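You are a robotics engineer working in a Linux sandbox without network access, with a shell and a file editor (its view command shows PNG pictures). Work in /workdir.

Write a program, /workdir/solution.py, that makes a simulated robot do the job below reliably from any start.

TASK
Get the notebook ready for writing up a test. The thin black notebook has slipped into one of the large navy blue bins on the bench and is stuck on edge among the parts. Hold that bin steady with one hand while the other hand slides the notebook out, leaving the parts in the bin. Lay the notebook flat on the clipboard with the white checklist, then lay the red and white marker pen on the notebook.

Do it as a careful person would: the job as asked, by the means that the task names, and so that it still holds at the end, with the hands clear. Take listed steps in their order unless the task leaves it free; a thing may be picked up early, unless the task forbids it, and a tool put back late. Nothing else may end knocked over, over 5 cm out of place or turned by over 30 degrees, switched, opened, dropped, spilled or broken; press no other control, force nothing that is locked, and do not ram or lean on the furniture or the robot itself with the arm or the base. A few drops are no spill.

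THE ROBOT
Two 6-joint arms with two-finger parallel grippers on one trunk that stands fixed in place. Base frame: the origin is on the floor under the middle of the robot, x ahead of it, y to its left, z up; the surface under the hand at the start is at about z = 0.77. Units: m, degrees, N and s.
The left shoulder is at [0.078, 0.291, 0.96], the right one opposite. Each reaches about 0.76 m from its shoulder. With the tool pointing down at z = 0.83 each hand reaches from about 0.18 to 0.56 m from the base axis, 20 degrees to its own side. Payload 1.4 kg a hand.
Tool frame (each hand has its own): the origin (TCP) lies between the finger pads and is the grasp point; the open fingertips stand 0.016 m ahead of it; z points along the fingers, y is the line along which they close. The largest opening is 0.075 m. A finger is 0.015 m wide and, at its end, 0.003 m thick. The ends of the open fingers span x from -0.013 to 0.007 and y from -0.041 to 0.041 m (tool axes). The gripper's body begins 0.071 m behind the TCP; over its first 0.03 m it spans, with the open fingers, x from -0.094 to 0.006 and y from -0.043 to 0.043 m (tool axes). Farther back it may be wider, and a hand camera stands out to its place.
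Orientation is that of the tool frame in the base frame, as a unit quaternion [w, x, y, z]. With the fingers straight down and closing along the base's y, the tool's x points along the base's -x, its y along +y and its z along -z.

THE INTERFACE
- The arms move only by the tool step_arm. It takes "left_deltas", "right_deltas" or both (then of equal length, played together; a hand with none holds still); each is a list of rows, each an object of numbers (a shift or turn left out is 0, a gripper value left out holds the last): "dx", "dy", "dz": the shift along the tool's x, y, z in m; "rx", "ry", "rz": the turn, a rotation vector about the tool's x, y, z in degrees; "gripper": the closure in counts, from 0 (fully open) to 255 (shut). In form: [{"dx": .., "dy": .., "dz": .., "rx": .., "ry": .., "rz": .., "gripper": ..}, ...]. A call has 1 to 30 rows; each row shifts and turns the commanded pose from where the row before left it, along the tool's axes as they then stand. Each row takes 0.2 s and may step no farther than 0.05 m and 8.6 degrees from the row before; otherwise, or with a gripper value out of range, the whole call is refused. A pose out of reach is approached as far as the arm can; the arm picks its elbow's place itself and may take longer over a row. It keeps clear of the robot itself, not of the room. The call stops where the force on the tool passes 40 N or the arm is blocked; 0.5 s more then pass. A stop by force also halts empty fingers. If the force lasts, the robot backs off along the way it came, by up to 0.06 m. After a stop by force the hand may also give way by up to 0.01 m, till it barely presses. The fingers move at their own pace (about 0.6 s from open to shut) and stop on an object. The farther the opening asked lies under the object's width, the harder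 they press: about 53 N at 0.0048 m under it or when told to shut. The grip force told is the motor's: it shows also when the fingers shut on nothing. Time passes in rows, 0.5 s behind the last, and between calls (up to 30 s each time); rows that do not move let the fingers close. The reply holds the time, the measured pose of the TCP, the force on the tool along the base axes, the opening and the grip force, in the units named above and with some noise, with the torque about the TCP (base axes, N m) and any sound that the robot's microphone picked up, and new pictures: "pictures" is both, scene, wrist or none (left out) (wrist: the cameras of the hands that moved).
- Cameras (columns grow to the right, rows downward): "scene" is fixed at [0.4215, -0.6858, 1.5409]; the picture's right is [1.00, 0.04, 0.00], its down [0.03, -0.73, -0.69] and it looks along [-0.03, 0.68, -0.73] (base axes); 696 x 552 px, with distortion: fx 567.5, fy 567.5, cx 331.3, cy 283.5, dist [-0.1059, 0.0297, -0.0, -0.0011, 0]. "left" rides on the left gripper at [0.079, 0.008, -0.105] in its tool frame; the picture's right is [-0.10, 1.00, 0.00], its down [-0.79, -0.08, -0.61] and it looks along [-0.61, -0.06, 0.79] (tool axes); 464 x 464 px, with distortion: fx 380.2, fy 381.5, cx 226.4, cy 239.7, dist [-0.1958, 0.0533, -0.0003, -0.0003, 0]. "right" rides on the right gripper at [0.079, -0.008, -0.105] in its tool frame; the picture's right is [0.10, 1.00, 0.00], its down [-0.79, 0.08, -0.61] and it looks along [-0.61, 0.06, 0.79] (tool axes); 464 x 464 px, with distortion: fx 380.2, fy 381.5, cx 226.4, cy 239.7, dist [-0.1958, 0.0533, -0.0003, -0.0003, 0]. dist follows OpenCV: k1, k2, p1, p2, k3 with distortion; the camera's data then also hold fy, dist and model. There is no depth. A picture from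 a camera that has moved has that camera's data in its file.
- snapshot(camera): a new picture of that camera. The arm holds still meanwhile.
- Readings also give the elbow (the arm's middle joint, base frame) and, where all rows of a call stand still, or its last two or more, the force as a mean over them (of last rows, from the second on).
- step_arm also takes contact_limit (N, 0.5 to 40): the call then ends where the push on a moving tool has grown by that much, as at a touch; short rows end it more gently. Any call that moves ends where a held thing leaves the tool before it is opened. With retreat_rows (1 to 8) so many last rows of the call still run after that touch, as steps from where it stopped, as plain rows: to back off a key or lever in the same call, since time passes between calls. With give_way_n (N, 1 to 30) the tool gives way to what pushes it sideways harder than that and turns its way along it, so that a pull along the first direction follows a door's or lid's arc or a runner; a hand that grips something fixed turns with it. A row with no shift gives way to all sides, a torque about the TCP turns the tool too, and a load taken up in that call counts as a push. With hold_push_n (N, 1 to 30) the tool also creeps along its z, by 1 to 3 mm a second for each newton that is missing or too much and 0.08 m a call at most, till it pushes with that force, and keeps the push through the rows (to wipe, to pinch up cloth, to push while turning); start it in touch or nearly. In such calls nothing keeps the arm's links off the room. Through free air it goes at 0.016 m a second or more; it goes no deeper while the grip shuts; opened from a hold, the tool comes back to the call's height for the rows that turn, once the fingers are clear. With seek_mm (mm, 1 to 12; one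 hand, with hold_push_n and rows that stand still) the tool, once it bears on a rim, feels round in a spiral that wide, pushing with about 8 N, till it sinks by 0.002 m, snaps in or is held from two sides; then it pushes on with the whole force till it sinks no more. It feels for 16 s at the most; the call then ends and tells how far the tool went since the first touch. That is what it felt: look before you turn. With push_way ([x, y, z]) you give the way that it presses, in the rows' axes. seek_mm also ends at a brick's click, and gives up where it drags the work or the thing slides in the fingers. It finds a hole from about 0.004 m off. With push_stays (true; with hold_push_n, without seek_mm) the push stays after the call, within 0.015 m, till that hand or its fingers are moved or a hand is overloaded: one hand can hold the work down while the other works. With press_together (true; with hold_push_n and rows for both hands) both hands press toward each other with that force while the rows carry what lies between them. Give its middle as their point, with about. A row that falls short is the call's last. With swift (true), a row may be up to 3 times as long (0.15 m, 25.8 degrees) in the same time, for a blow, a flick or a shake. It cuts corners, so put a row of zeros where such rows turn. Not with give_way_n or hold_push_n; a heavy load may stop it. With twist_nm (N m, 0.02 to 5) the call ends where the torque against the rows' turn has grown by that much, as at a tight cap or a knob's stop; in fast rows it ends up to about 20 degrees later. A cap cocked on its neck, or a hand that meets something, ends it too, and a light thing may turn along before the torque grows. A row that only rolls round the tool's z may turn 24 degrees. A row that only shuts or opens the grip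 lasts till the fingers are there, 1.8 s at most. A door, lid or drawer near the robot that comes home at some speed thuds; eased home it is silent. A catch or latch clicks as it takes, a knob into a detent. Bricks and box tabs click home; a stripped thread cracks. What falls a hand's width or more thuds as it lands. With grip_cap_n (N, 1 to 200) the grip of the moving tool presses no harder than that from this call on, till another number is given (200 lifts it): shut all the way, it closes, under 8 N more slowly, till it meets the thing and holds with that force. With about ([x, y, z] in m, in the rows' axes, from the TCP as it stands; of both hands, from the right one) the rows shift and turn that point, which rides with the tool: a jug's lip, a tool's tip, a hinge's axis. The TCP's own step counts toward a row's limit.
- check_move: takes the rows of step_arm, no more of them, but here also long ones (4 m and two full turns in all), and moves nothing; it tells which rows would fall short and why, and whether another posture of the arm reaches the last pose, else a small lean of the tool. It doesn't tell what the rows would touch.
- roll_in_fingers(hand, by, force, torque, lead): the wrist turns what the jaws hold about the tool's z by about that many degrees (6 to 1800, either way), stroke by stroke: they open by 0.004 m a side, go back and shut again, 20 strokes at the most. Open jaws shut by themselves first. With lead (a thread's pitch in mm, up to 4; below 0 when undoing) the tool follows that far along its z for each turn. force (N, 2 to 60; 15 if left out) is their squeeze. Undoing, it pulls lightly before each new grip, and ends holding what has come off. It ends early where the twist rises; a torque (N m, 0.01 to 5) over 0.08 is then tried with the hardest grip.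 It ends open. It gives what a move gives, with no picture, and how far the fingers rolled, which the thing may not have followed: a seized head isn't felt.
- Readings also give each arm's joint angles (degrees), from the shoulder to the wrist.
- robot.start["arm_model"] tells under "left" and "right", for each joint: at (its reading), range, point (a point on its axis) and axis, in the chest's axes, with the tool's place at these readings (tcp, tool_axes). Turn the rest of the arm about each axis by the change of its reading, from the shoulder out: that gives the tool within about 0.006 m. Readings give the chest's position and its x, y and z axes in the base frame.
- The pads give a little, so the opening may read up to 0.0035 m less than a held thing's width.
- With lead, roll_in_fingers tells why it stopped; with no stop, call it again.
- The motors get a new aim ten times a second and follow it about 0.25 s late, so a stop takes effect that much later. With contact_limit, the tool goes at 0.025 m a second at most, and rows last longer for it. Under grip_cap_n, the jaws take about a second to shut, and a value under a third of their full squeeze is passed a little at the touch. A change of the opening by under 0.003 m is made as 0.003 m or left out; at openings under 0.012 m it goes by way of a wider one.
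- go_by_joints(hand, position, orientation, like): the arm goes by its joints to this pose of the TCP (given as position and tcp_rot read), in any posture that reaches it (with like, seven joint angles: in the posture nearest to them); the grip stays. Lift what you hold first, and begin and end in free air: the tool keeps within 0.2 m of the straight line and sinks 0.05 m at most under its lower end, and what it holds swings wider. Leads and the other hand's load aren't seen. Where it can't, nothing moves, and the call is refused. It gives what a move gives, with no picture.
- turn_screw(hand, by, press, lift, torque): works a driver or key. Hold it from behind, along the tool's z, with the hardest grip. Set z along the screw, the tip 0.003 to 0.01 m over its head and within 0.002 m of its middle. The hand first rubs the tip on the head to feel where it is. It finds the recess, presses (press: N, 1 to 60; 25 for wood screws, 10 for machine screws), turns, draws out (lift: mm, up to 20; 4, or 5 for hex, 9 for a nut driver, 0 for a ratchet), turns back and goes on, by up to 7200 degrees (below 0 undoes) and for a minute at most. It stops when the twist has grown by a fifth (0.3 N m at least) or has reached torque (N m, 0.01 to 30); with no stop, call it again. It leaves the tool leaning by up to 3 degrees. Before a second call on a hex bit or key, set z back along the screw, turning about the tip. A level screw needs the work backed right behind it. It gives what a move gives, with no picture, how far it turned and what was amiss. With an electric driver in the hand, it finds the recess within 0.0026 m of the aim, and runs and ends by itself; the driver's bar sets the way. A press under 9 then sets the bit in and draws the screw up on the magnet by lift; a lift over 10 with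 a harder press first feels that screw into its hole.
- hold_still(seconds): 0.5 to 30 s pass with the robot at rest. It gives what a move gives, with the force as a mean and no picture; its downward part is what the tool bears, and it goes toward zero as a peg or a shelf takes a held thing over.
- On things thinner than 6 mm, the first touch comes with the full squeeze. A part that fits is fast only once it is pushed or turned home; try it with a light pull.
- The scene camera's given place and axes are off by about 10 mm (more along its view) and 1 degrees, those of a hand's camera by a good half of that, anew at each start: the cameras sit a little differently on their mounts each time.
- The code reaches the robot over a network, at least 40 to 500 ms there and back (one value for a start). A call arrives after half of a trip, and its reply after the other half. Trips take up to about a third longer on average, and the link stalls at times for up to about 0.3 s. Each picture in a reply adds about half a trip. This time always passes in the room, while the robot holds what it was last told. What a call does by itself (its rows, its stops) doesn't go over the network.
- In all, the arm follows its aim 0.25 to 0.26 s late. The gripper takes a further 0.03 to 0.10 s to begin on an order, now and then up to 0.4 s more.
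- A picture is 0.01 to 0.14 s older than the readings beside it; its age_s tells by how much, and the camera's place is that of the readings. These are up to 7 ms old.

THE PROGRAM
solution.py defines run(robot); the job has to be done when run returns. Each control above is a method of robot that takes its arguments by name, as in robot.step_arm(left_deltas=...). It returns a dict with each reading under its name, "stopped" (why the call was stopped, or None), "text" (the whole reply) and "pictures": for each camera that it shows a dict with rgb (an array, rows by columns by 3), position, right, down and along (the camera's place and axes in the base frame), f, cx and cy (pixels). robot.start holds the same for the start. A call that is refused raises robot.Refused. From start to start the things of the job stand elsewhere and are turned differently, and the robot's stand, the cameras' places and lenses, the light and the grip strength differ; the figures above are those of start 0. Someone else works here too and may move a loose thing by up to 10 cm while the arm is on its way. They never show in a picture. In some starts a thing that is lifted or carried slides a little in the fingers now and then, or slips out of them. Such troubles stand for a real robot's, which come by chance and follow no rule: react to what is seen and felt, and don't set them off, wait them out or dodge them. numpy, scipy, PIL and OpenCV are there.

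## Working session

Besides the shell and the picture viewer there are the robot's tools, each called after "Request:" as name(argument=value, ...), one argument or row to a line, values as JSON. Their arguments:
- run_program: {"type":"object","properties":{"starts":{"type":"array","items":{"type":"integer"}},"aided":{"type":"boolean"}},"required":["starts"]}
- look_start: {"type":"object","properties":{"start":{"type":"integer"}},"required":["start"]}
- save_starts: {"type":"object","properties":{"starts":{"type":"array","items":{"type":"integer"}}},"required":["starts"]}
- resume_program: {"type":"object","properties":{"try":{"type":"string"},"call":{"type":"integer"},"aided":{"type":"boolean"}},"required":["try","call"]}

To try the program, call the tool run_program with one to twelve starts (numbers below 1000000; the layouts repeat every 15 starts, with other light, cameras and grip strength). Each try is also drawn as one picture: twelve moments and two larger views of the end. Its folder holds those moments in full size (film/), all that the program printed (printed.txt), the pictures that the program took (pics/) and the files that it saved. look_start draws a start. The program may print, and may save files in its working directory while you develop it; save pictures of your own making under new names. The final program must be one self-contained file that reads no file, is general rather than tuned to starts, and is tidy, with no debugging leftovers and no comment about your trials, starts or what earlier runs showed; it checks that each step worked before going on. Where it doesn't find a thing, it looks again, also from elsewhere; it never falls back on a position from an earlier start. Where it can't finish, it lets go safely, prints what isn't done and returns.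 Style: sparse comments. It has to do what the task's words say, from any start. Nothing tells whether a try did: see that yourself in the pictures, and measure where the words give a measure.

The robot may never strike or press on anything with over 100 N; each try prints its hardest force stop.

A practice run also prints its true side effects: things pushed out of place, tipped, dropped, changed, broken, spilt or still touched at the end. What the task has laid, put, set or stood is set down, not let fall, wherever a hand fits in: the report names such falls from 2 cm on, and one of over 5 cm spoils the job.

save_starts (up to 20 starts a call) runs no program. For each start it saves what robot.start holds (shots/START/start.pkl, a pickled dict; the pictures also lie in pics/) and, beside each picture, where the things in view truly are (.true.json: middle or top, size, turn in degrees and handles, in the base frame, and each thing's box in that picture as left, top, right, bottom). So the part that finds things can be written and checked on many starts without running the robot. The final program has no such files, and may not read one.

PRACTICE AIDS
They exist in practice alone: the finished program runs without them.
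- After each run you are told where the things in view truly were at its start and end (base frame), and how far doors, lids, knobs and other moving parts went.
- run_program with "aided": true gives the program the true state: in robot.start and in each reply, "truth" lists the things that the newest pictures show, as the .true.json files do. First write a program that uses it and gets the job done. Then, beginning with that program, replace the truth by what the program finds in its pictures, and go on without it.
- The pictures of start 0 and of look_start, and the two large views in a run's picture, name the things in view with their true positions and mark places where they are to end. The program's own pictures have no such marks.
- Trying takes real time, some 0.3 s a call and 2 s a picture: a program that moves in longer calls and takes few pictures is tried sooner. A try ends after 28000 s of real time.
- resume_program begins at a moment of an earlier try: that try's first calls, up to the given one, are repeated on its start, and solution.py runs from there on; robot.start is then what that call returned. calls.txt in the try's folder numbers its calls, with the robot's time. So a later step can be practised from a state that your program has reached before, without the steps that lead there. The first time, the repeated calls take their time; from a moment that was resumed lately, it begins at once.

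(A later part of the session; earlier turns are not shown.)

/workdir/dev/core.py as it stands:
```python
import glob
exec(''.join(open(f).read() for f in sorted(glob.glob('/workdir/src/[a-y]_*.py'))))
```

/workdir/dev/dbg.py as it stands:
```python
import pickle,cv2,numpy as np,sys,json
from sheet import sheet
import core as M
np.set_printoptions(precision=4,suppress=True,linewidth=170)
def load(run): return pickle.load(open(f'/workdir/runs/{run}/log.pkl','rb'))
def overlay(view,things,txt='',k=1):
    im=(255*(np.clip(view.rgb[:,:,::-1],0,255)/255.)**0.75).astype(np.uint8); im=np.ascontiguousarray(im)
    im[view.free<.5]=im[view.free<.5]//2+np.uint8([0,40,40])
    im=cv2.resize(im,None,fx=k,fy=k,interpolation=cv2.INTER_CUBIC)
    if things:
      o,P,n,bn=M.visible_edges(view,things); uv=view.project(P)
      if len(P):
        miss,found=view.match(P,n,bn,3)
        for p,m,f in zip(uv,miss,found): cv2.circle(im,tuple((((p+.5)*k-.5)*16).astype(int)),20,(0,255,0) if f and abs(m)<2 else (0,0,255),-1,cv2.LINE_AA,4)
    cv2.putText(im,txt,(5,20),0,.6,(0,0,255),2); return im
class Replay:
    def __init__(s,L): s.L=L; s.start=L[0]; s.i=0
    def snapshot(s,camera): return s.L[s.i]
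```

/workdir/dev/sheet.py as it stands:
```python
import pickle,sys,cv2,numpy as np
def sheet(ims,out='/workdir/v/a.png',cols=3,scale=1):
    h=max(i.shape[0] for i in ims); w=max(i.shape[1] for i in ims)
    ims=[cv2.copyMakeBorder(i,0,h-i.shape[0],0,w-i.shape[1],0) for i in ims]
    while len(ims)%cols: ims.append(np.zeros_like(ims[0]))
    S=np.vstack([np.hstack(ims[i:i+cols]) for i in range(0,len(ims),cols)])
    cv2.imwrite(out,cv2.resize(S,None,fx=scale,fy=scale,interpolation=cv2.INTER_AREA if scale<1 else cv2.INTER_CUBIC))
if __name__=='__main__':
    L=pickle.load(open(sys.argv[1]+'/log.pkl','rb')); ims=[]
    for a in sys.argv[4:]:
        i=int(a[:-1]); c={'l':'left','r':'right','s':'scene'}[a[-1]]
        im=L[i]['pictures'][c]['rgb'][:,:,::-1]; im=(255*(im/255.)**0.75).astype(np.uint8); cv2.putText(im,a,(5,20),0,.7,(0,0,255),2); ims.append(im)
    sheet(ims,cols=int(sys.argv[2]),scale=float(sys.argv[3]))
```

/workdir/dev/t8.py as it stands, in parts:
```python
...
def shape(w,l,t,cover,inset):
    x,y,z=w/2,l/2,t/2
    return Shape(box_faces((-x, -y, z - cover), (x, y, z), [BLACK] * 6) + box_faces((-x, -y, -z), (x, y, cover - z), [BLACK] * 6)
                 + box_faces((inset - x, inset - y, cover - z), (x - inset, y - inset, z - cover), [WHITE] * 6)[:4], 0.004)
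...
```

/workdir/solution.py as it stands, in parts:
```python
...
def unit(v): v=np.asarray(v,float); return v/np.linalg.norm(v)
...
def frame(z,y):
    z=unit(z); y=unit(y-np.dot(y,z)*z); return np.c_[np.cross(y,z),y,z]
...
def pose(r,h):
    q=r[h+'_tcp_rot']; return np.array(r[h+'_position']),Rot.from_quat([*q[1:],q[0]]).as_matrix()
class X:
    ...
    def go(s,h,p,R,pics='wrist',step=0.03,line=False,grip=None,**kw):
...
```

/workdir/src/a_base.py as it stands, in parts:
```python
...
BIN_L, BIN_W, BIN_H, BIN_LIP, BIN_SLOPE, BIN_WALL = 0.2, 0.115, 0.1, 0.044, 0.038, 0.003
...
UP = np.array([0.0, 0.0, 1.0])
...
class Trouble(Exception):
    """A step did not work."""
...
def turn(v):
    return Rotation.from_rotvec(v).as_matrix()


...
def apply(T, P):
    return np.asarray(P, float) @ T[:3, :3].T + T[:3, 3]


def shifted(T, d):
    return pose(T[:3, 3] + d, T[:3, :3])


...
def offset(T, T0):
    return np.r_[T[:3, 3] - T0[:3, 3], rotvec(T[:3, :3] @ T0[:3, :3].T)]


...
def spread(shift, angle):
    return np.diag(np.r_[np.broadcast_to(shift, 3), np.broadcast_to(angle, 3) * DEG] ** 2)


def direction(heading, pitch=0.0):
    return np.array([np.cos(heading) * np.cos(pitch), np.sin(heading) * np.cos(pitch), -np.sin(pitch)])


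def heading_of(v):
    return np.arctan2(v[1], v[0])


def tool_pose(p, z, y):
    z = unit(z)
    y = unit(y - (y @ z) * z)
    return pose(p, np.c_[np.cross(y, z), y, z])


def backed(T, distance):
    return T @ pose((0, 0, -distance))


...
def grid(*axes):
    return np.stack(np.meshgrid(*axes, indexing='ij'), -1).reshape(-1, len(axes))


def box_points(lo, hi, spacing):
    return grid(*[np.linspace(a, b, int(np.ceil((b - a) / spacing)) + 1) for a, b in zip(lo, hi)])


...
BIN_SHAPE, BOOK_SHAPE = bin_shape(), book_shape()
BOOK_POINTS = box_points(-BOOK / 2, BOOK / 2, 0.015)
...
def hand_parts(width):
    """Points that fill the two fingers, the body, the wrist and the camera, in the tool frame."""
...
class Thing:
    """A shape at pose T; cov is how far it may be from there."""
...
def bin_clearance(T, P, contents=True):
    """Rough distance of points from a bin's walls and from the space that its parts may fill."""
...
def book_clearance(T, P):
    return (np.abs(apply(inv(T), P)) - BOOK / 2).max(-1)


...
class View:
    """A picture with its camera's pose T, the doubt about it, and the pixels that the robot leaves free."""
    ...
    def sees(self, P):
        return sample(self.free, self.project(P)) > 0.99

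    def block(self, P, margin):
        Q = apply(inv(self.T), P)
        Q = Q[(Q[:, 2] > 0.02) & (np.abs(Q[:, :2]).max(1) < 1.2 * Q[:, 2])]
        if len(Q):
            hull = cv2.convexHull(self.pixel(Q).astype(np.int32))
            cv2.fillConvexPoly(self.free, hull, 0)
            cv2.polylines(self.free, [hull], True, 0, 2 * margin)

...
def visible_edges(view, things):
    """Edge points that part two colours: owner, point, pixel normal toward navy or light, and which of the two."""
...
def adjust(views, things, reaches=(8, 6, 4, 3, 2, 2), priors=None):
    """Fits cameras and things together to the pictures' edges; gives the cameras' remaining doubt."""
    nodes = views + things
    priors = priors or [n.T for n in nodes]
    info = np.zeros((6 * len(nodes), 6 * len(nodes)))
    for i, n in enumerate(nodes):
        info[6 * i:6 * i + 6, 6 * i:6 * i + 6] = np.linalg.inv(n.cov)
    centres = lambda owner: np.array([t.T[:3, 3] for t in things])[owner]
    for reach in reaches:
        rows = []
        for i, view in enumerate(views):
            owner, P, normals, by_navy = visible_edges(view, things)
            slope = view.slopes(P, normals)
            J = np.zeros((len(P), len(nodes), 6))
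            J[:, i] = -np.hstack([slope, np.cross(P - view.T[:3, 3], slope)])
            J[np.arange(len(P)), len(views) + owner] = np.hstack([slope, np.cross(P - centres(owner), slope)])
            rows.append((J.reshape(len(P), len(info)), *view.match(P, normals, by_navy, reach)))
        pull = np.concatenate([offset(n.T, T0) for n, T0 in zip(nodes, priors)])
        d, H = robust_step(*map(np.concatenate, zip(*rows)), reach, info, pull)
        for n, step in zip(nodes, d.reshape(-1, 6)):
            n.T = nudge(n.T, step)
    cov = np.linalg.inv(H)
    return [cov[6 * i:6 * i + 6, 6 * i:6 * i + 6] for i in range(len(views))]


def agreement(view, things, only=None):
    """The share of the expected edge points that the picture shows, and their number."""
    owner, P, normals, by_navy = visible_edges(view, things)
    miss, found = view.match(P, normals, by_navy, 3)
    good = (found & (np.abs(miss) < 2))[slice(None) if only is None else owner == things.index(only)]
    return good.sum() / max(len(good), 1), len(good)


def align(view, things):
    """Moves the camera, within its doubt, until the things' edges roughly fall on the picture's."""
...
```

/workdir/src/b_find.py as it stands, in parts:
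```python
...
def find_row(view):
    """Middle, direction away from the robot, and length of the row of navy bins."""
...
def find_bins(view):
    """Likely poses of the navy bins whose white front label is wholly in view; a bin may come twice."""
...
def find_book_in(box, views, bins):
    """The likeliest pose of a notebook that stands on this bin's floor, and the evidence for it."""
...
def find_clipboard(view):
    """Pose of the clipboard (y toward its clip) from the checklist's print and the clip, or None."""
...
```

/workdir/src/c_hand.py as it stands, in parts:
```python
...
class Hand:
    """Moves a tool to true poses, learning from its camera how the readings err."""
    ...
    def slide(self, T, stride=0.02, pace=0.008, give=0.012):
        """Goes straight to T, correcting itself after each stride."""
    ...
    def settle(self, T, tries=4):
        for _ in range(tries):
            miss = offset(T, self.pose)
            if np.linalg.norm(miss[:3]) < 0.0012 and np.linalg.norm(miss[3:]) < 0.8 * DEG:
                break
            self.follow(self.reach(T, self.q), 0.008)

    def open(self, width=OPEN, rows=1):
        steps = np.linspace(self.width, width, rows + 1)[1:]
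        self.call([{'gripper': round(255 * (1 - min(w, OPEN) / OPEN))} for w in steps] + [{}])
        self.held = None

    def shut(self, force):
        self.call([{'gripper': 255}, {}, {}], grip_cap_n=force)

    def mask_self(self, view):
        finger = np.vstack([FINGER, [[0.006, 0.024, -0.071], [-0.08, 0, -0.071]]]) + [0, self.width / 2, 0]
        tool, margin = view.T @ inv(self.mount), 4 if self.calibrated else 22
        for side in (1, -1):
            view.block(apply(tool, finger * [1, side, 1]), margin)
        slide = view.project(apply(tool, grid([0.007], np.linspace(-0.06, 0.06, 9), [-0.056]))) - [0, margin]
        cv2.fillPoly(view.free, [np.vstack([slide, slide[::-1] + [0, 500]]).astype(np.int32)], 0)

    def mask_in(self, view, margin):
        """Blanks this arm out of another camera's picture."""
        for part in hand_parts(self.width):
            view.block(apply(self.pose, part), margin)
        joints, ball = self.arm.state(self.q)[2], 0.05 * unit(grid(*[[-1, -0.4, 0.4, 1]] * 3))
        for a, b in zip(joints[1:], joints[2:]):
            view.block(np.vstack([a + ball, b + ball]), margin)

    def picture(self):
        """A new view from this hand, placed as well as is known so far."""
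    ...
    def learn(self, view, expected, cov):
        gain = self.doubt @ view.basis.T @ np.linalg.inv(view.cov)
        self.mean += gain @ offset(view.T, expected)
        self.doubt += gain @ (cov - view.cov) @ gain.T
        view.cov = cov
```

```bash
cd /workdir && cat > src/d_map.py <<'E'
# ---------------------------------------------------------------- looking round

class Bench:
    """What is known of the bench, and the looks that keep it up to date."""
    FIRM, SHIFTY, LOOSE = (spread([s, s, 0.0003], [0.1, 0.1, a]) for s, a in ((0.0007, 0.3), (0.004, 2), (0.02, 6)))

    def __init__(self, robot):
        self.robot = robot
        self.hands = [Hand(robot, 'left'), Hand(robot, 'right')]
        self.bins, self.box, self.book, self.row = [], None, None, None

    def other(self, hand):
        return self.hands[hand is self.hands[0]]

    def nearer(self, point):
        return self.hands[int(point[1] < 0.02)]

    def things(self):
        return self.bins + ([self.book] if self.book else [])

    def park(self, hand):
        T = tool_pose((0.27, 0.32 * hand.side, TABLE + 0.25), -UP, direction(np.pi / 2))
        if np.linalg.norm(hand.pose[:3, 3] - T[:3, 3]) > 0.04:
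            hand.go(T)

    def register(self, view, expected, new=()):
        """Fits the view to the bins and notes what it shows of them; gives the camera's remaining doubt, or None."""
        known = self.things() + list(new)
        things, start = [copy.copy(t) for t in known], view.T
        if not things or len(visible_edges(view, things)[0]) < 40:
            return None
        if not (new and self.bins):
            align(view, things)
        cov = adjust([view], things, (12, 8, 6, 4, 3, 2, 2), [expected] + [t.T for t in things])[0]
        if any(share < 0.6 or count < 30 for share, count in (agreement(view, things, t) for t in [None] + things[len(things) - len(new):])):
            view.T = start
            return None
        for thing, fitted in zip(known, things):
            thing.T = fitted.T
        return cov

    def look(self, hand):
        view = hand.picture()
        self.other(hand).mask_in(view, 12)
        for h in self.hands:
            if h.held is not None:
                view.block(apply(h.pose @ h.held, BOOK_POINTS), 12)
        expected = view.T
        cov = self.register(view, expected)
        if cov is not None or not self.bins:
            for T in list(find_bins(view)):
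                if all(np.linalg.norm(T[:3, 3] - b.T[:3, 3]) > 0.8 * BIN_W for b in self.bins):
                    new = Thing(BIN_SHAPE, T, self.LOOSE)
                    if self.register(view, expected, [new]) is not None:
                        new.cov = self.FIRM
                        self.bins.append(new)
                        cov = self.register(view, expected)
        view.sure = cov is not None
        if view.sure:
            hand.learn(view, expected, cov)
        return view

    def peer(self, hand, point, pitch, distance, heading):
        """Looks at a point with the tool at about this pitch, or None if the arm cannot."""
        spot = hand.nominal[:3, 3] + distance * np.array([-0.39, 0, 0.92])
        for lean, near in itertools.product((0, 10, 20, 30), (1, 0.85)):
            T = tool_pose(point, direction(heading, (pitch - lean) * DEG), direction(heading + np.pi / 2)) @ pose(-spot * [1, 1, near])
            if T[2, 3] > TABLE + 0.15 and hand.joints(T, margin=3 * DEG) is not None:
                self.park(self.other(hand))
                hand.go(T)
                return self.look(hand)

    def find_the_row(self):
        for camera in (None, None, *self.hands):
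            view = camera.picture() if camera else View(self.robot.snapshot(camera='scene')['pictures']['scene'])
            self.row = find_row(view)
            if self.row:
                return
            for hand in self.hands:
                self.park(hand)
        raise Trouble('no navy bins are in view')

    def scan(self, places, hand=None):
        """Views of the strip of bench before the bins, at these places along the row."""
        middle, away, _ = self.row
        for place in places:
            point = middle - 0.24 * away + place * np.cross(UP, away)
            view = self.peer(hand or self.nearer(point), point, 90, 0.36, heading_of(away))
            if view:
                yield view

    def survey(self):
        """Maps the bins and finds the clipboard."""
        self.bins, self.box, self.book = [], None, None
        self.find_the_row()
        boards = [find_clipboard(view) for view in self.scan(np.array([0, -0.35, 0.35]) * self.row[2]) if view.sure]
        if not self.bins:
            raise Trouble('no navy bin could be made out')
        return next((T for T in boards if T is not None), None)

    def search_bins(self):
        """Finds the bin with the notebook in it and the notebook's pose."""
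        def inspect(box, views):
            rim = apply(box.T, box_points((-0.08, -0.05, 0.08), (0.04, 0.05, 0.08), 0.02))
            views = [v for v in views if v and v.sure and v.sees(rim).mean() > 0.6]
            return (*find_book_in(box, views, self.bins), views) if views else (None, 0, views)

        seen, views = [], []
        while len(seen) < len(self.bins):
            box = max((b for b in self.bins if b not in seen), key=lambda b: b.T[1, 3])
            seen.append(box)
            inside = apply(box.T, (-0.04, 0, 0.06))
            hand = self.nearer(inside)
            views.append(self.peer(hand, inside, 70, 0.3, heading_of(box.T[:, 0])))
            if inspect(box, views)[1] < 4:
                continue
            hand = self.other(hand)
            views.append(self.peer(hand, inside, 70, 0.3, heading_of(inside - hand.arm.points[0]) - 0.3 * hand.side))
            T, _, useful = inspect(box, views)
            book = Thing(BOOK_SHAPE, T, spread(0.006, 5))
            adjust(useful, [copy.copy(b) for b in self.bins] + [book])
            if np.mean([agreement(v, self.bins + [book], book)[0] for v in useful]) > 0.5:
                book.cov = spread(0.003, 2)
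                self.box, self.book = box, book
                return True
        return False


E
cat > src/e_job.py <<'E'
# ---------------------------------------------------------------- the job

class Job(Bench):
    JAW = 0.042

    def room(self, P, contents=True):
        """Least distance of the points from the bins and the bench."""
        return min([bin_clearance(b.T, P, contents).min() for b in self.bins] + [P[..., 2].min() - TABLE])

    def hand_points(self, T, width):
        return apply(T, np.vstack(hand_parts(width)))

    def sure_look(self, hand):
        if not (self.look(hand).sure or self.look(hand).sure):
            raise Trouble('the bins are not where they were')

    def high_side(self):
        """The notebook's pose with z up and y into the bin, and the sign along x of its raised edge."""
        T = self.book.T
        y, z = T[:3, 1] * np.sign(T[:3, 1] @ self.box.T[:3, 0]), T[:3, 2] * np.sign(T[2, 2])
        T = tool_pose(T[:3, 3], z, y)
        return T, np.sign(T[2, 0])

    def plan_hold(self, hand):
        """A grip on the side wall, in the bin's frame."""
        for pitch, along in itertools.product((45, 40, 35, 30, 25), (0.018, 0.01)):
            z = direction(0, pitch * DEG)
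            tip = np.array([BIN_SLOPE - BIN_L / 2 + along + 0.01, hand.side * (BIN_W - BIN_WALL) / 2, PART_H + 0.004])
            grip = tool_pose(tip - TIP * z, z, np.array([0.0, 1, 0]))
            if hand.joints(self.box.T @ grip, margin=6 * DEG) is not None:
                return grip
        raise Trouble('the bin is out of reach')

    def plan_pinch(self, hand):
        """A grip on the raised front corner, in the notebook's frame."""
        book, high = self.high_side()
        for angle, up in itertools.product((30, 20, 40, 50, 60, 10), (1, -1)):
            T = book @ tool_pose((high * (BOOK[0] / 2 - 0.014), 0.026 - BOOK[1] / 2, 0), direction(np.pi / 2 + high * angle * DEG), up * UP)
            if all(hand.joints(backed(T, d), margin=4 * DEG) is not None for d in (0, 0.12)) and self.room(self.hand_points(T, self.JAW)) > 0:
                return inv(self.book.T) @ T
        raise Trouble('the notebook is out of reach')

    def plan_exit(self, taker, holder):
        """The straight way out that keeps the notebook off the parts under it, the walls and the other hand."""
        book, grip = self.high_side()[0], taker.pose
        steps = np.linspace(0, 1, 9)
        P, mine = apply(book, BOOK_POINTS), self.hand_points(grip, BOOK[2])
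        theirs = self.hand_points(holder.pose, 0)
        tree, options = cKDTree(theirs), []
        for way in unit(grid(np.linspace(-1.1, -0.2, 7), np.linspace(-0.6, 0.6, 9), [0.75])) @ self.box.T[:3, :3].T:
            shift = way * (TABLE + BIN_H + 0.012 - P[:, 2].min()) / way[2]
            walls = np.array([self.room(P + s * shift, False) for s in steps])
            hand = np.array([min(book_clearance(shifted(book, s * shift), theirs).min(), tree.query(mine + s * shift)[0].min()) for s in steps])
            gaps = np.r_[(walls[1:] - min(walls[0], 0)) / np.minimum(3 * steps[1:], 1), hand, 0.1 * way @ book[:3, 2]]
            options.append((gaps.min(), shift))
        for gap, shift in sorted(options, key=lambda o: -o[0]):
            if gap > 0 and all(taker.joints(shifted(grip, s * shift), taker.q, 2 * DEG) is not None for s in (0.5, 1)):
                print('exit', self.box.T[:3, :3].T @ shift, gap)
                return shift
        raise Trouble('there is no clear way out of the bin')

    def hold_bin(self, hand):
        grip = self.plan_hold(hand)
        hand.go(shifted(backed(self.box.T @ grip, 0.1), 0.01 * UP))
        self.sure_look(hand)
        hand.slide(backed(self.box.T @ grip, 0.05), 0.03)
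        self.sure_look(hand)
        hand.open(self.JAW)
        hand.slide(self.box.T @ grip)
        hand.settle(self.box.T @ grip)
        hand.shut(30)
        self.box.cov = self.SHIFTY

    def pinch_book(self, hand):
        grip = self.plan_pinch(hand)
        hand.go(backed(self.book.T @ grip, 0.12))
        self.sure_look(hand)
        hand.slide(backed(self.book.T @ grip, 0.06), 0.03)
        self.sure_look(hand)
        hand.open(self.JAW)
        hand.slide(self.book.T @ grip)
        hand.settle(self.book.T @ grip)
        hand.shut(200)
        self.check_grip(hand, BOOK[2], 'notebook')
        hand.held = inv(grip)

    def check_grip(self, hand, width, name):
        if not width - 0.006 < hand.width < width + 0.006:
            hand.held = None
            raise Trouble(f'the {name} is not in the {hand.name} hand')

    def plan_laying(self, hand, board):
        """The tool's pose with the notebook's far corner just over the checklist."""
        held = hand.held if (hand.pose @ hand.held)[2, 2] > 0 else hand.held @ pose(R=turn([0, np.pi, 0]))
        options = []
        for angle in np.arange(0, 360, 10) * DEG:
            flat = board @ pose((0, -0.008, BOOK[2] / 2), turn(angle * UP))
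            T = flat @ inv(held)
            T = pose(R=turn(17 * DEG * np.cross(UP, T[:3, 2])) @ T[:3, :3])
            book = apply(T @ held, BOOK_POINTS)
            T = shifted(T, np.r_[flat[:2, 3] - book[:, :2].mean(0), PAPER + 0.001 - book[:, 2].min()])
            path = [shifted(T, 0.07 * UP), T, self.leaving(T, OPEN, 1)]
            joints = [hand.joints(P) for P in path]
            points = np.vstack([self.hand_points(P, OPEN) for P in path])
            if all(q is not None for q in joints) and min(bin_clearance(b.T, points).min() for b in self.bins) > 0.02:
                margin = min(hand.arm.margin(q) for q in joints)
                options.append((min(margin, 12 * DEG) - 0.1 * abs(np.sin(angle)), T))
                print('lay', round(angle / DEG), round(margin / DEG))
        if not options:
            raise Trouble('the clipboard is out of reach')
        return max(options, key=lambda o: o[0])[1]

    def leaving(self, T, width, share):
        """The tool's pose as the lower finger, steepening, is drawn out from under the notebook."""
        ahead = unit(T[:3, 2] * [1, 1, 0])
        tip = np.array([0, -np.sign(T[2, 1]) * (width / 2 + 0.003), TIP])
        R = turn(min(2 * share, 1) * 33 * DEG * np.cross(UP, ahead)) @ T[:3, :3]
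        return pose(np.r_[(apply(T, tip) - 0.07 * share * ahead)[:2], PAPER + 0.003] - R @ tip, R)

    def take_out_book(self, board):
        book, high = self.high_side()
        taker = self.hands[int(high * book[:3, 0] @ self.box.T[:3, 1] < 0)]
        holder = self.other(taker)
        self.park(taker)
        self.hold_bin(holder)
        self.pinch_book(taker)
        taker.slide(shifted(taker.pose, self.plan_exit(taker, holder)), 0.015)
        self.book, self.box.cov = None, self.SHIFTY
        self.check_grip(taker, BOOK[2], 'notebook')
        lay = self.plan_laying(taker, board)
        taker.go(shifted(lay, 0.12 * UP), 0.02)
        holder.open(self.JAW, 2)
        holder.slide(backed(holder.pose, 0.09), 0.03)
        holder.open()
        self.look(holder)
        self.box.cov = self.FIRM
        self.park(holder)
        return taker

    def lay_book(self, hand, board):
        self.look(hand)
        hand.slide(shifted(self.plan_laying(hand, board), 0.04 * UP), 0.04)
        self.look(hand)
        self.robot.snapshot(camera='scene')
        self.check_grip(hand, BOOK[2], 'notebook')
        lay = self.plan_laying(hand, board)
        hand.slide(lay)
        hand.settle(lay)
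        self.robot.snapshot(camera='scene')
        hand.open(0.06, 5)
        self.robot.snapshot(camera='scene')
        for share in np.linspace(0, 1, 6):
            hand.slide(self.leaving(lay, 0.06, share), 0.03)
        hand.slide(shifted(hand.pose, 0.1 * UP), 0.05, 0.02, 0.03)
        hand.open()

    def work(self):
        for hand in self.hands:
            if hand.pose[2, 3] < TABLE + 0.2:
                self.park(hand)
        board = self.survey()
        if not self.search_bins():
            raise Trouble('the notebook was not found')
        hand = self.take_out_book(board)
        self.lay_book(hand, board)
        self.peer(hand, board[:3, 3], 90, 0.33, heading_of(self.row[1]))


def run(robot):
    job = Job(robot)
    try:
        job.work()
    except Trouble as trouble:
        print('Not done:', trouble)
E
cat > dev/wrap.py <<'E'


# dev logging
import pickle as _pickle, traceback as _tb
np.set_printoptions(precision=4, suppress=True, linewidth=170)
_run, _LOG, _LOOKS = run, [], []
class _Spy:
    def __init__(s, robot): s._r = robot; s.start = robot.start; s.Refused = robot.Refused; _LOG.append(dict(robot.start, call='start'))
    def __getattr__(s, name):
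        def f(**kw):
            r = getattr(s._r, name)(**kw)
            import sys
            fr, st = sys._getframe(1), []
            while fr and fr.f_code.co_name != 'run': st.append(fr.f_code.co_name); fr = fr.f_back
            _LOG.append(dict(r, call=name, kw=kw, stack=st[::-1]))
            if r.get('stopped') or 'sound' in r.get('text', ''): print('#', len(_LOG) - 1, st[::-1][1:], r.get('stopped'), [l for l in r['text'].split('\n') if 'sound' in l])
            return r
        return f
_look = Bench.look
def _dlook(self, hand):
    before = hand.pose
    v = _look(self, hand)
    th = self.things()
    a = agreement(v, th) if th else (0, 0)
    d = offset(hand.pose, before)
    _LOOKS.append(dict(i=len(_LOG) - 1, hand=hand.name, T=v.T, free=v.free > .5, things=[(t.shape is BOOK_SHAPE, t.T) for t in th], sure=v.sure, pose=hand.pose, mount=hand.mount, stack=_LOG[-1]['stack'], agree=a, d=d))
    if VERBOSE: print('look', len(_LOG) - 1, hand.name[0], _LOG[-1]['stack'][1:3], v.sure, round(a[0], 2), a[1], (d[:3] * 1e3).round().astype(int), round(np.linalg.norm(d[3:]) / DEG, 1), len(self.bins), (round(agreement(v, th, self.book)[0], 2), (inv(self.box.T) @ self.book.T)[:3, 3].round(3)) if self.book else '')
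    return v
Bench.look = _dlook
def run(robot):
    try: _run(_Spy(robot))
    except Exception: _tb.print_exc(); print(_tb.format_exc())
    finally: _pickle.dump(_LOG, open('log.pkl', 'wb')); _pickle.dump(_LOOKS, open('looks.pkl', 'wb')); print('calls', len(_LOG), 'time', [r['time_s'] for r in _LOG if 'time_s' in r][-1])
E
cat > build.sh <<'E'
#!/bin/bash
cd /workdir; cat src/[a-y]_*.py > solution.py
if [ "$1" != final ]; then cat dev/wrap.py >> solution.py; echo "VERBOSE = ${1:-1}" >> solution.py; fi
python3 -c "import ast;ast.parse(open('/workdir/solution.py').read())"; wc -l solution.py
E
chmod +x build.sh && ./build.sh
```

```text
1131 solution.py
```

Request:
run_program(
  starts=[0],
)

```text
start 0: the program ran to its end; ended at 18 s after 12 calls; force stops 0; side effects: log book doesn't lie flat; picture: runs/006_start0/film.png
truly, at the start (base frame, m): large navy bin middle [0.714, 0.065, 0.82], turned -116.0 degrees; notebook middle [0.687, 0.088, 0.836], turned -98.0 degrees; clipboard middle [0.355, -0.168, 0.779], turned -26.0 degrees; marker pen middle [0.458, 0.092, 0.779], turned 16.0 degrees; small motor middle [0.502, -0.233, 0.811], turned -116.0 degrees; nylon bush middle [0.56, -0.111, 0.811], turned -116.0 degrees; small solenoid middle [0.433, -0.377, 0.811], turned -116.0 degrees; small solenoid middle [0.552, -0.255, 0.811], turned -116.0 degrees; large navy bin middle [0.552, -0.273, 0.82], turned -116.0 degrees; small motor middle [0.6, -0.155, 0.811], turned -116.0 degrees; small solenoid middle [0.595, -0.038, 0.811], turned -116.0 degrees; nylon bush middle [0.489, -0.387, 0.811], turned -116.0 degrees; large navy bin middle [0.606, -0.161, 0.82], turned -116.0 degrees; small motor middle [0.654, 0.084, 0.811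], turned -116.0 degrees; large navy bin middle [0.498, -0.386, 0.82], turned -116.0 degrees; wooden strip middle [0.23, -0.48, 0.775], turned -116.0 degrees
truly, at the end (base frame, m): large navy bin middle [0.714, 0.065, 0.82], turned -116.0 degrees; notebook middle [0.687, 0.088, 0.836], turned -98.0 degrees; clipboard middle [0.355, -0.168, 0.779], turned -26.0 degrees; marker pen middle [0.458, 0.092, 0.779], turned 16.0 degrees; nylon bush middle [0.56, -0.111, 0.811], turned -116.0 degrees; small solenoid middle [0.595, -0.038, 0.811], turned -116.0 degrees; small motor middle [0.6, -0.155, 0.811], turned -116.0 degrees; small motor middle [0.502, -0.233, 0.811], turned -116.0 degrees; nylon bush middle [0.645, -0.062, 0.811], turned -116.0 degrees; large navy bin middle [0.606, -0.161, 0.82], turned -116.0 degrees; small solenoid middle [0.552, -0.255, 0.811], turned -116.0 degrees; large navy bin middle [0.66, -0.048, 0.82], turned -116.0 degrees; small solenoid middle [0.645, -0.189, 0.811], turned -116.0 degrees; large navy bin middle [0.552, -0.273, 0.82], turned -116.0 degrees; small motor middle [0.706, -0.062, 0.811], turned -116.0 degrees; small motor middle [0.654, 0.084, 0.811], turned -116.0 degrees
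look 4 r ['survey', 'scan'] True 0.82 56 [ 5  1 -1] 0.5 1 
look 6 r ['survey', 'scan'] False 0.22 46 [0 0 0] 0.0 1 
look 9 l ['survey', 'scan'] False 0.17 23 [-2  1  6] 0.2 1 
look 12 r ['search_bins', 'peer'] False 0.02 139 [0 0 0] 0.0 1 
Not done: the notebook was not found
calls 13 time 17.9
```

```bash
cd /workdir && cat > dev/looks.py <<'E'
"""looks.py run cols scale [indices]: registered views with overlays; other pictures plain"""
from dbg import *
run=sys.argv[1]; L=load(run); K={k['i']:k for k in pickle.load(open(f'/workdir/runs/{run}/looks.pkl','rb'))}
idx=[int(a) for a in sys.argv[4:]] or [i for i,r in enumerate(L) if i and r.get('pictures')]
ims=[]
for i in idx:
    if i in K:
        k=K[i]; v=M.View(L[i]['pictures'][k['hand']]); v.T=k['T']; v.free=k['free'].astype(np.float32)
        ims.append(overlay(v,[M.Thing(M.BOOK_SHAPE if b else M.BIN_SHAPE,T,None) for b,T in k['things']],f"{i}{k['hand'][0]} {k['sure']} {k['stack'][-3] if len(k['stack'])>2 else ''}"))
    else:
        for c,p in L[i]['pictures'].items(): ims.append(cv2.resize(overlay(M.View(p),[],f'{i}{c[0]}'),(464,464*p['rgb'].shape[0]//p['rgb'].shape[1])))
sheet(ims,cols=int(sys.argv[2]),scale=float(sys.argv[3]))
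E
python3 dev/looks.py 006_start0 3 1
```

```text
(no output)
```

View /workdir/v/a.png

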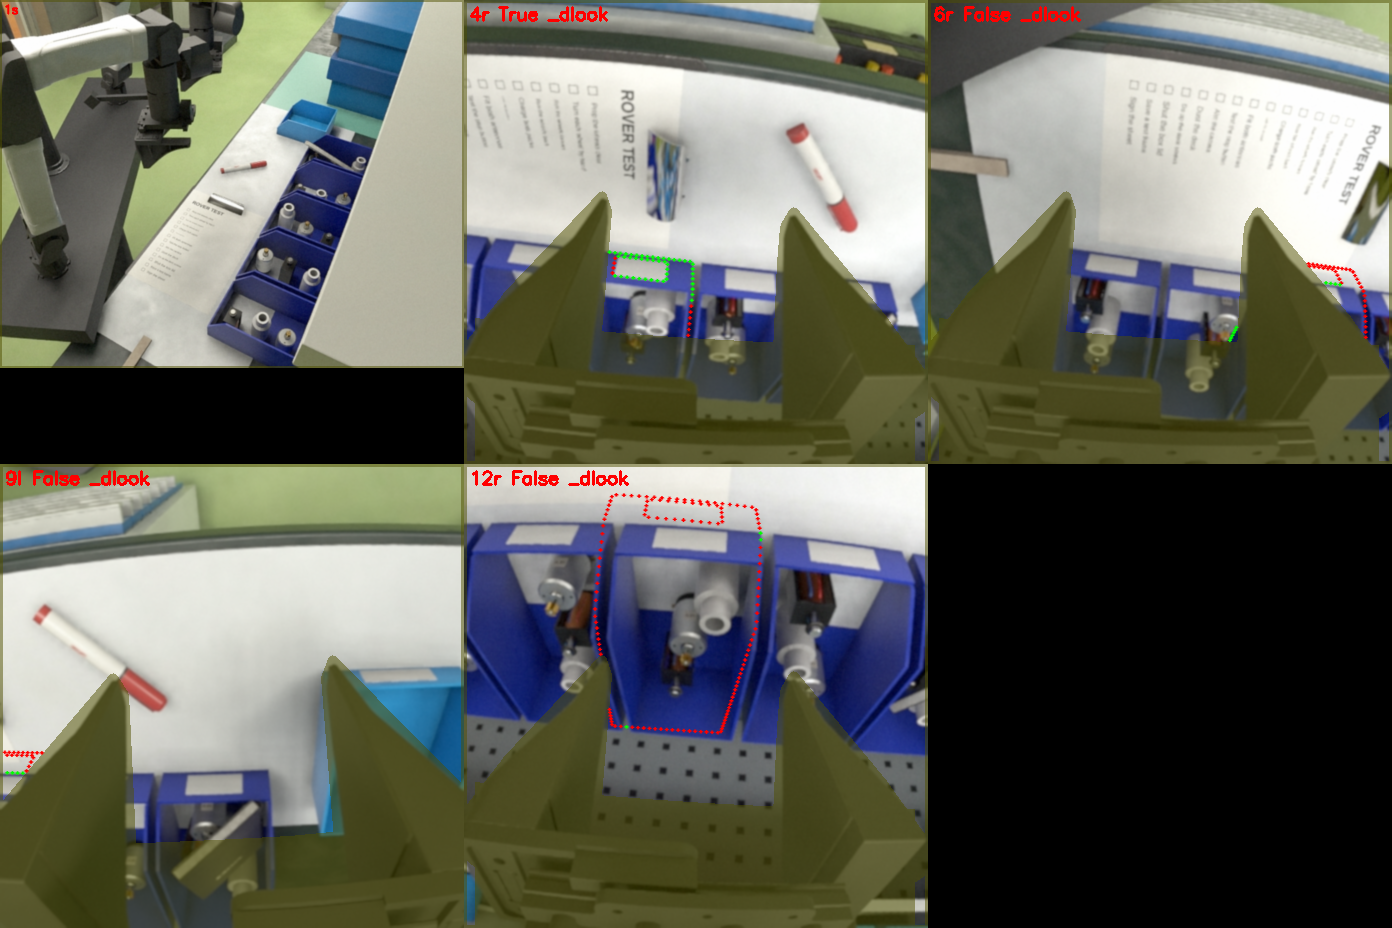

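```bash
cd /workdir && python3 - <<'E'
s=open('src/a_base.py').read()
s=s.replace("gives the cameras' remaining doubt.","gives the doubt that remains about each.")
s=s.replace("for i in range(len(views))]\n","for i in range(len(nodes))]\n")
open('src/a_base.py','w').write(s)
s=open('src/c_hand.py').read()
s=s.replace("[-0.056]))) - [0, margin]","[-0.063]))) - [0, margin]")
open('src/c_hand.py','w').write(s)
s=open('src/d_map.py').read()
a=s.index('    def register('); b=s.index('    def peer(')
s=s[:a]+'''    def register(self, view, expected, new=None):
        """Fits the view to the bins and notes what it shows of them; gives the camera's remaining doubt, or None."""
        known = self.things() + ([new] if new else [])
        things, start = [copy.copy(t) for t in known], view.T
        if not things or len(visible_edges(view, things)[0]) < (40 if self.bins else 100):
            return None
        if not (new and self.bins):
            align(view, things)
        covs = adjust([view], things, (12, 8, 6, 4, 3, 2, 2), [expected] + [t.T for t in things])
        if any(share < 0.6 or count < 30 for share, count in (agreement(view, things), agreement(view, things, new and things[-1]))):
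            view.T = start
            return None
        for thing, fitted, cov in zip(known, things, covs[1:]):
            thing.T = fitted.T
            if thing.shape is BIN_SHAPE:
                thing.cov = cov + 0.2 * self.FIRM if self.bins else self.FIRM
        return covs[0]

    def look(self, hand):
        view = hand.picture()
        self.other(hand).mask_in(view, 12)
        for h in self.hands:
            if h.held is not None:
                view.block(apply(h.pose @ h.held, BOOK_POINTS), 12)
        expected = view.T
        cov = self.register(view, expected)
        for T in find_bins(view) if cov is not None or not self.bins else ():
            new = Thing(BIN_SHAPE, T, self.LOOSE)
            if all(np.linalg.norm(T[:3, 3] - b.T[:3, 3]) > 0.8 * BIN_W for b in self.bins) and self.register(view, expected, new) is not None:
                self.bins.append(new)
                cov = self.register(view, expected)
        view.sure = cov is not None
        if view.sure:
            hand.learn(view, expected, cov)
        return view

'''+s[b:]
a=s.index('    def scan(')
s=s[:a]+'''    def row_point(self, depth, place, height):
        middle, away, _ = self.row
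        return middle + depth * away + place * np.cross(UP, away) + height * UP

    def map_bins(self):
        """Looks along the row from end to end and gives the views."""
        self.bins, self.box, self.book = [], None, None
        self.find_the_row()
        end = self.row[2] / 2 - BIN_W
        points = [self.row_point(-0.06, place, 0.04) for place in np.linspace(end, -end, int(2 * end / 0.2) + 2)]
        views = [self.peer(self.nearer(point), point, 70, 0.34, heading_of(self.row[1])) for point in points]
        if not self.bins:
            raise Trouble('no navy bin could be made out')
        return views

    def scan(self, finder, hand=None, near=None):
        """Looks over the strip of bench before the bins until the finder finds its thing."""
        points = [self.row_point(-0.2, place, 0) for place in np.arange(-0.4, 0.5, 0.2)]
        points.sort(key=lambda p: np.linalg.norm(p - (self.row[0] if near is None else near)))
        for point in points:
            view = self.peer(hand or self.nearer(point), point, 85, 0.34, heading_of(self.row[1]))
            T = finder(view) if view else None
            if T is not None:
                return T

    def search_bins(self, views):
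        """Finds the bin with the notebook in it and the notebook's pose."""
        def inspect(box):
            rim = apply(box.T, box_points((-0.08, -0.05, 0.08), (0.04, 0.05, 0.08), 0.02))
            useful = [v for v in views if v and v.sure and v.sees(rim).mean() > 0.6]
            return (*find_book_in(box, useful, self.bins), useful) if useful else (None, 3, useful)

        for box in sorted(self.bins, key=lambda b: -inspect(b)[1]):
            inside = apply(box.T, (-0.04, 0, 0.06))
            near = self.nearer(inside)
            views.append(self.peer(near, inside, 70, 0.26, heading_of(box.T[:, 0])))
            if inspect(box)[1] < 4:
                continue
            far = self.other(near)
            views.append(self.peer(far, inside, 70, 0.28, heading_of(inside - far.arm.points[0]) + 0.3 * far.side))
            T, _, useful = inspect(box)
            book = Thing(BOOK_SHAPE, T, spread(0.006, 5))
            adjust(useful, [copy.copy(b) for b in self.bins] + [book])
            if np.mean([agreement(v, self.bins + [book], book)[0] for v in useful]) > 0.5:
                book.cov = spread(0.003, 2)
                self.box, self.book = box, book
                return True
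        return False


'''
open('src/d_map.py','w').write(s)
s=open('src/e_job.py').read()
s=s.replace("""        board = self.survey()
        if not self.search_bins():
            raise Trouble('the notebook was not found')
""","""        if not self.search_bins(self.map_bins()):
            raise Trouble('the notebook was not found')
        board = self.scan(find_clipboard)
""")
open('src/e_job.py','w').write(s)
s=open('dev/looks.py').read()
s=s.replace("k['stack'][-3] if len(k['stack'])>2 else ''","k['stack'][1]")
open('dev/looks.py','w').write(s)
E
./build.sh
```

```text
1134 solution.py
```

Request:
run_program(
  starts=[0],
)

```text
start 0: the program ran to its end; ended at 64 s after 30 calls; force stops 0; side effects: shop bin is still touched; log book doesn't lie flat; picture: runs/007_start0/film.png
truly, at the start (base frame, m): large navy bin middle [0.714, 0.065, 0.82], turned -116.0 degrees; notebook middle [0.687, 0.088, 0.836], turned -98.0 degrees; clipboard middle [0.355, -0.168, 0.779], turned -26.0 degrees; marker pen middle [0.458, 0.092, 0.779], turned 16.0 degrees; small motor middle [0.502, -0.233, 0.811], turned -116.0 degrees; nylon bush middle [0.56, -0.111, 0.811], turned -116.0 degrees; small solenoid middle [0.433, -0.377, 0.811], turned -116.0 degrees; small solenoid middle [0.552, -0.255, 0.811], turned -116.0 degrees; large navy bin middle [0.552, -0.273, 0.82], turned -116.0 degrees; small motor middle [0.6, -0.155, 0.811], turned -116.0 degrees; small solenoid middle [0.595, -0.038, 0.811], turned -116.0 degrees; nylon bush middle [0.489, -0.387, 0.811], turned -116.0 degrees; large navy bin middle [0.606, -0.161, 0.82], turned -116.0 degrees; small motor middle [0.654, 0.084, 0.811], turned -116.0 degrees; large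 navy bin middle [0.498, -0.386, 0.82], turned -116.0 degrees; wooden strip middle [0.23, -0.48, 0.775], turned -116.0 degrees
truly, at the end (base frame, m): large navy bin middle [0.714, 0.065, 0.82], turned -116.0 degrees; notebook middle [0.688, 0.089, 0.835], turned -98.0 degrees; clipboard middle [0.355, -0.168, 0.779], turned -26.0 degrees; marker pen middle [0.458, 0.092, 0.779], turned 16.0 degrees; small motor middle [0.654, 0.084, 0.811], turned -116.0 degrees; nylon bush middle [0.772, 0.063, 0.811], turned -120.0 degrees; wide sky blue bin middle [0.657, 0.281, 0.805], turned -116.0 degrees; large navy bin middle [0.66, -0.048, 0.82], turned -116.0 degrees; small motor middle [0.706, -0.062, 0.811], turned -116.0 degrees; small solenoid middle [0.595, -0.038, 0.811], turned -116.0 degrees; nylon bush middle [0.645, -0.062, 0.811], turned -116.0 degrees; small solenoid middle [0.433, -0.377, 0.811], turned -116.0 degrees; nylon bush middle [0.56, -0.111, 0.811], turned -116.0 degrees; wooden strip middle [0.23, -0.48, 0.775], turned -116.0 degrees; nylon bush middle [0.489, -0.387, 0.811], turned -116.0 degrees; small motor middle [0.6, -0.155, 0.811], turned -116.0 degrees
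look 4 l ['map_bins', 'peer'] True 0.86 210 [  0  -1 -12] 2.5 2 
look 7 r ['map_bins', 'peer'] True 0.92 181 [ 8 -7 -6] 4.1 2 
look 9 r ['map_bins', 'peer'] True 0.82 302 [-1  2  4] 0.4 4 
look 11 r ['map_bins', 'peer'] True 0.97 268 [-1  0 -4] 0.3 5 
look 14 l ['search_bins', 'peer'] True 0.98 134 [4 2 5] 0.4 5 
look 17 r ['search_bins', 'peer'] True 0.95 121 [ 0 -9 -2] 0.9 5 
look 19 r ['scan', 'peer'] True 0.9 225 [ 2 -2  2] 0.7 5 (np.float64(0.94), array([-0.033,  0.006,  0.065]))
look 22 l ['take_out_book', 'hold_bin'] True 0.85 121 [1 0 0] 0.4 5 (np.float64(0.76), array([-0.033,  0.007,  0.064]))
look 25 l ['take_out_book', 'hold_bin'] True 0.79 104 [1 0 0] 0.1 5 (np.float64(0.72), array([-0.034,  0.007,  0.064]))
Not done: the notebook is out of reach
calls 31 time 63.8
```

```bash
cd /workdir && python3 dev/looks.py 007_start0 4 0.85 4 7 9 11 14 17 19 22 25; ls runs/007_start0 runs/007_start0/film; cat runs/007_start0/calls.txt | cut -c1-150 | tail -8
```

```text
runs/007_start0:
calls.txt
film
film.png
log.pkl
looks.pkl
pics
printed.txt
solution.py

runs/007_start0/film:
00_0s.png
01_0s.png
02_5s.png
03_13s.png
04_20s.png
05_25s.png
06_34s.png
07_43s.png
08_50s.png
09_56s.png
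10_64s.png
11_64s.png
23 52.6 s step_arm
24 54.2 s step_arm
25 54.4 s snapshot
26 56.1 s step_arm
27 57.5 s step_arm
28 58.9 s step_arm
29 60.3 s step_arm
30 63.8 s step_arm
```

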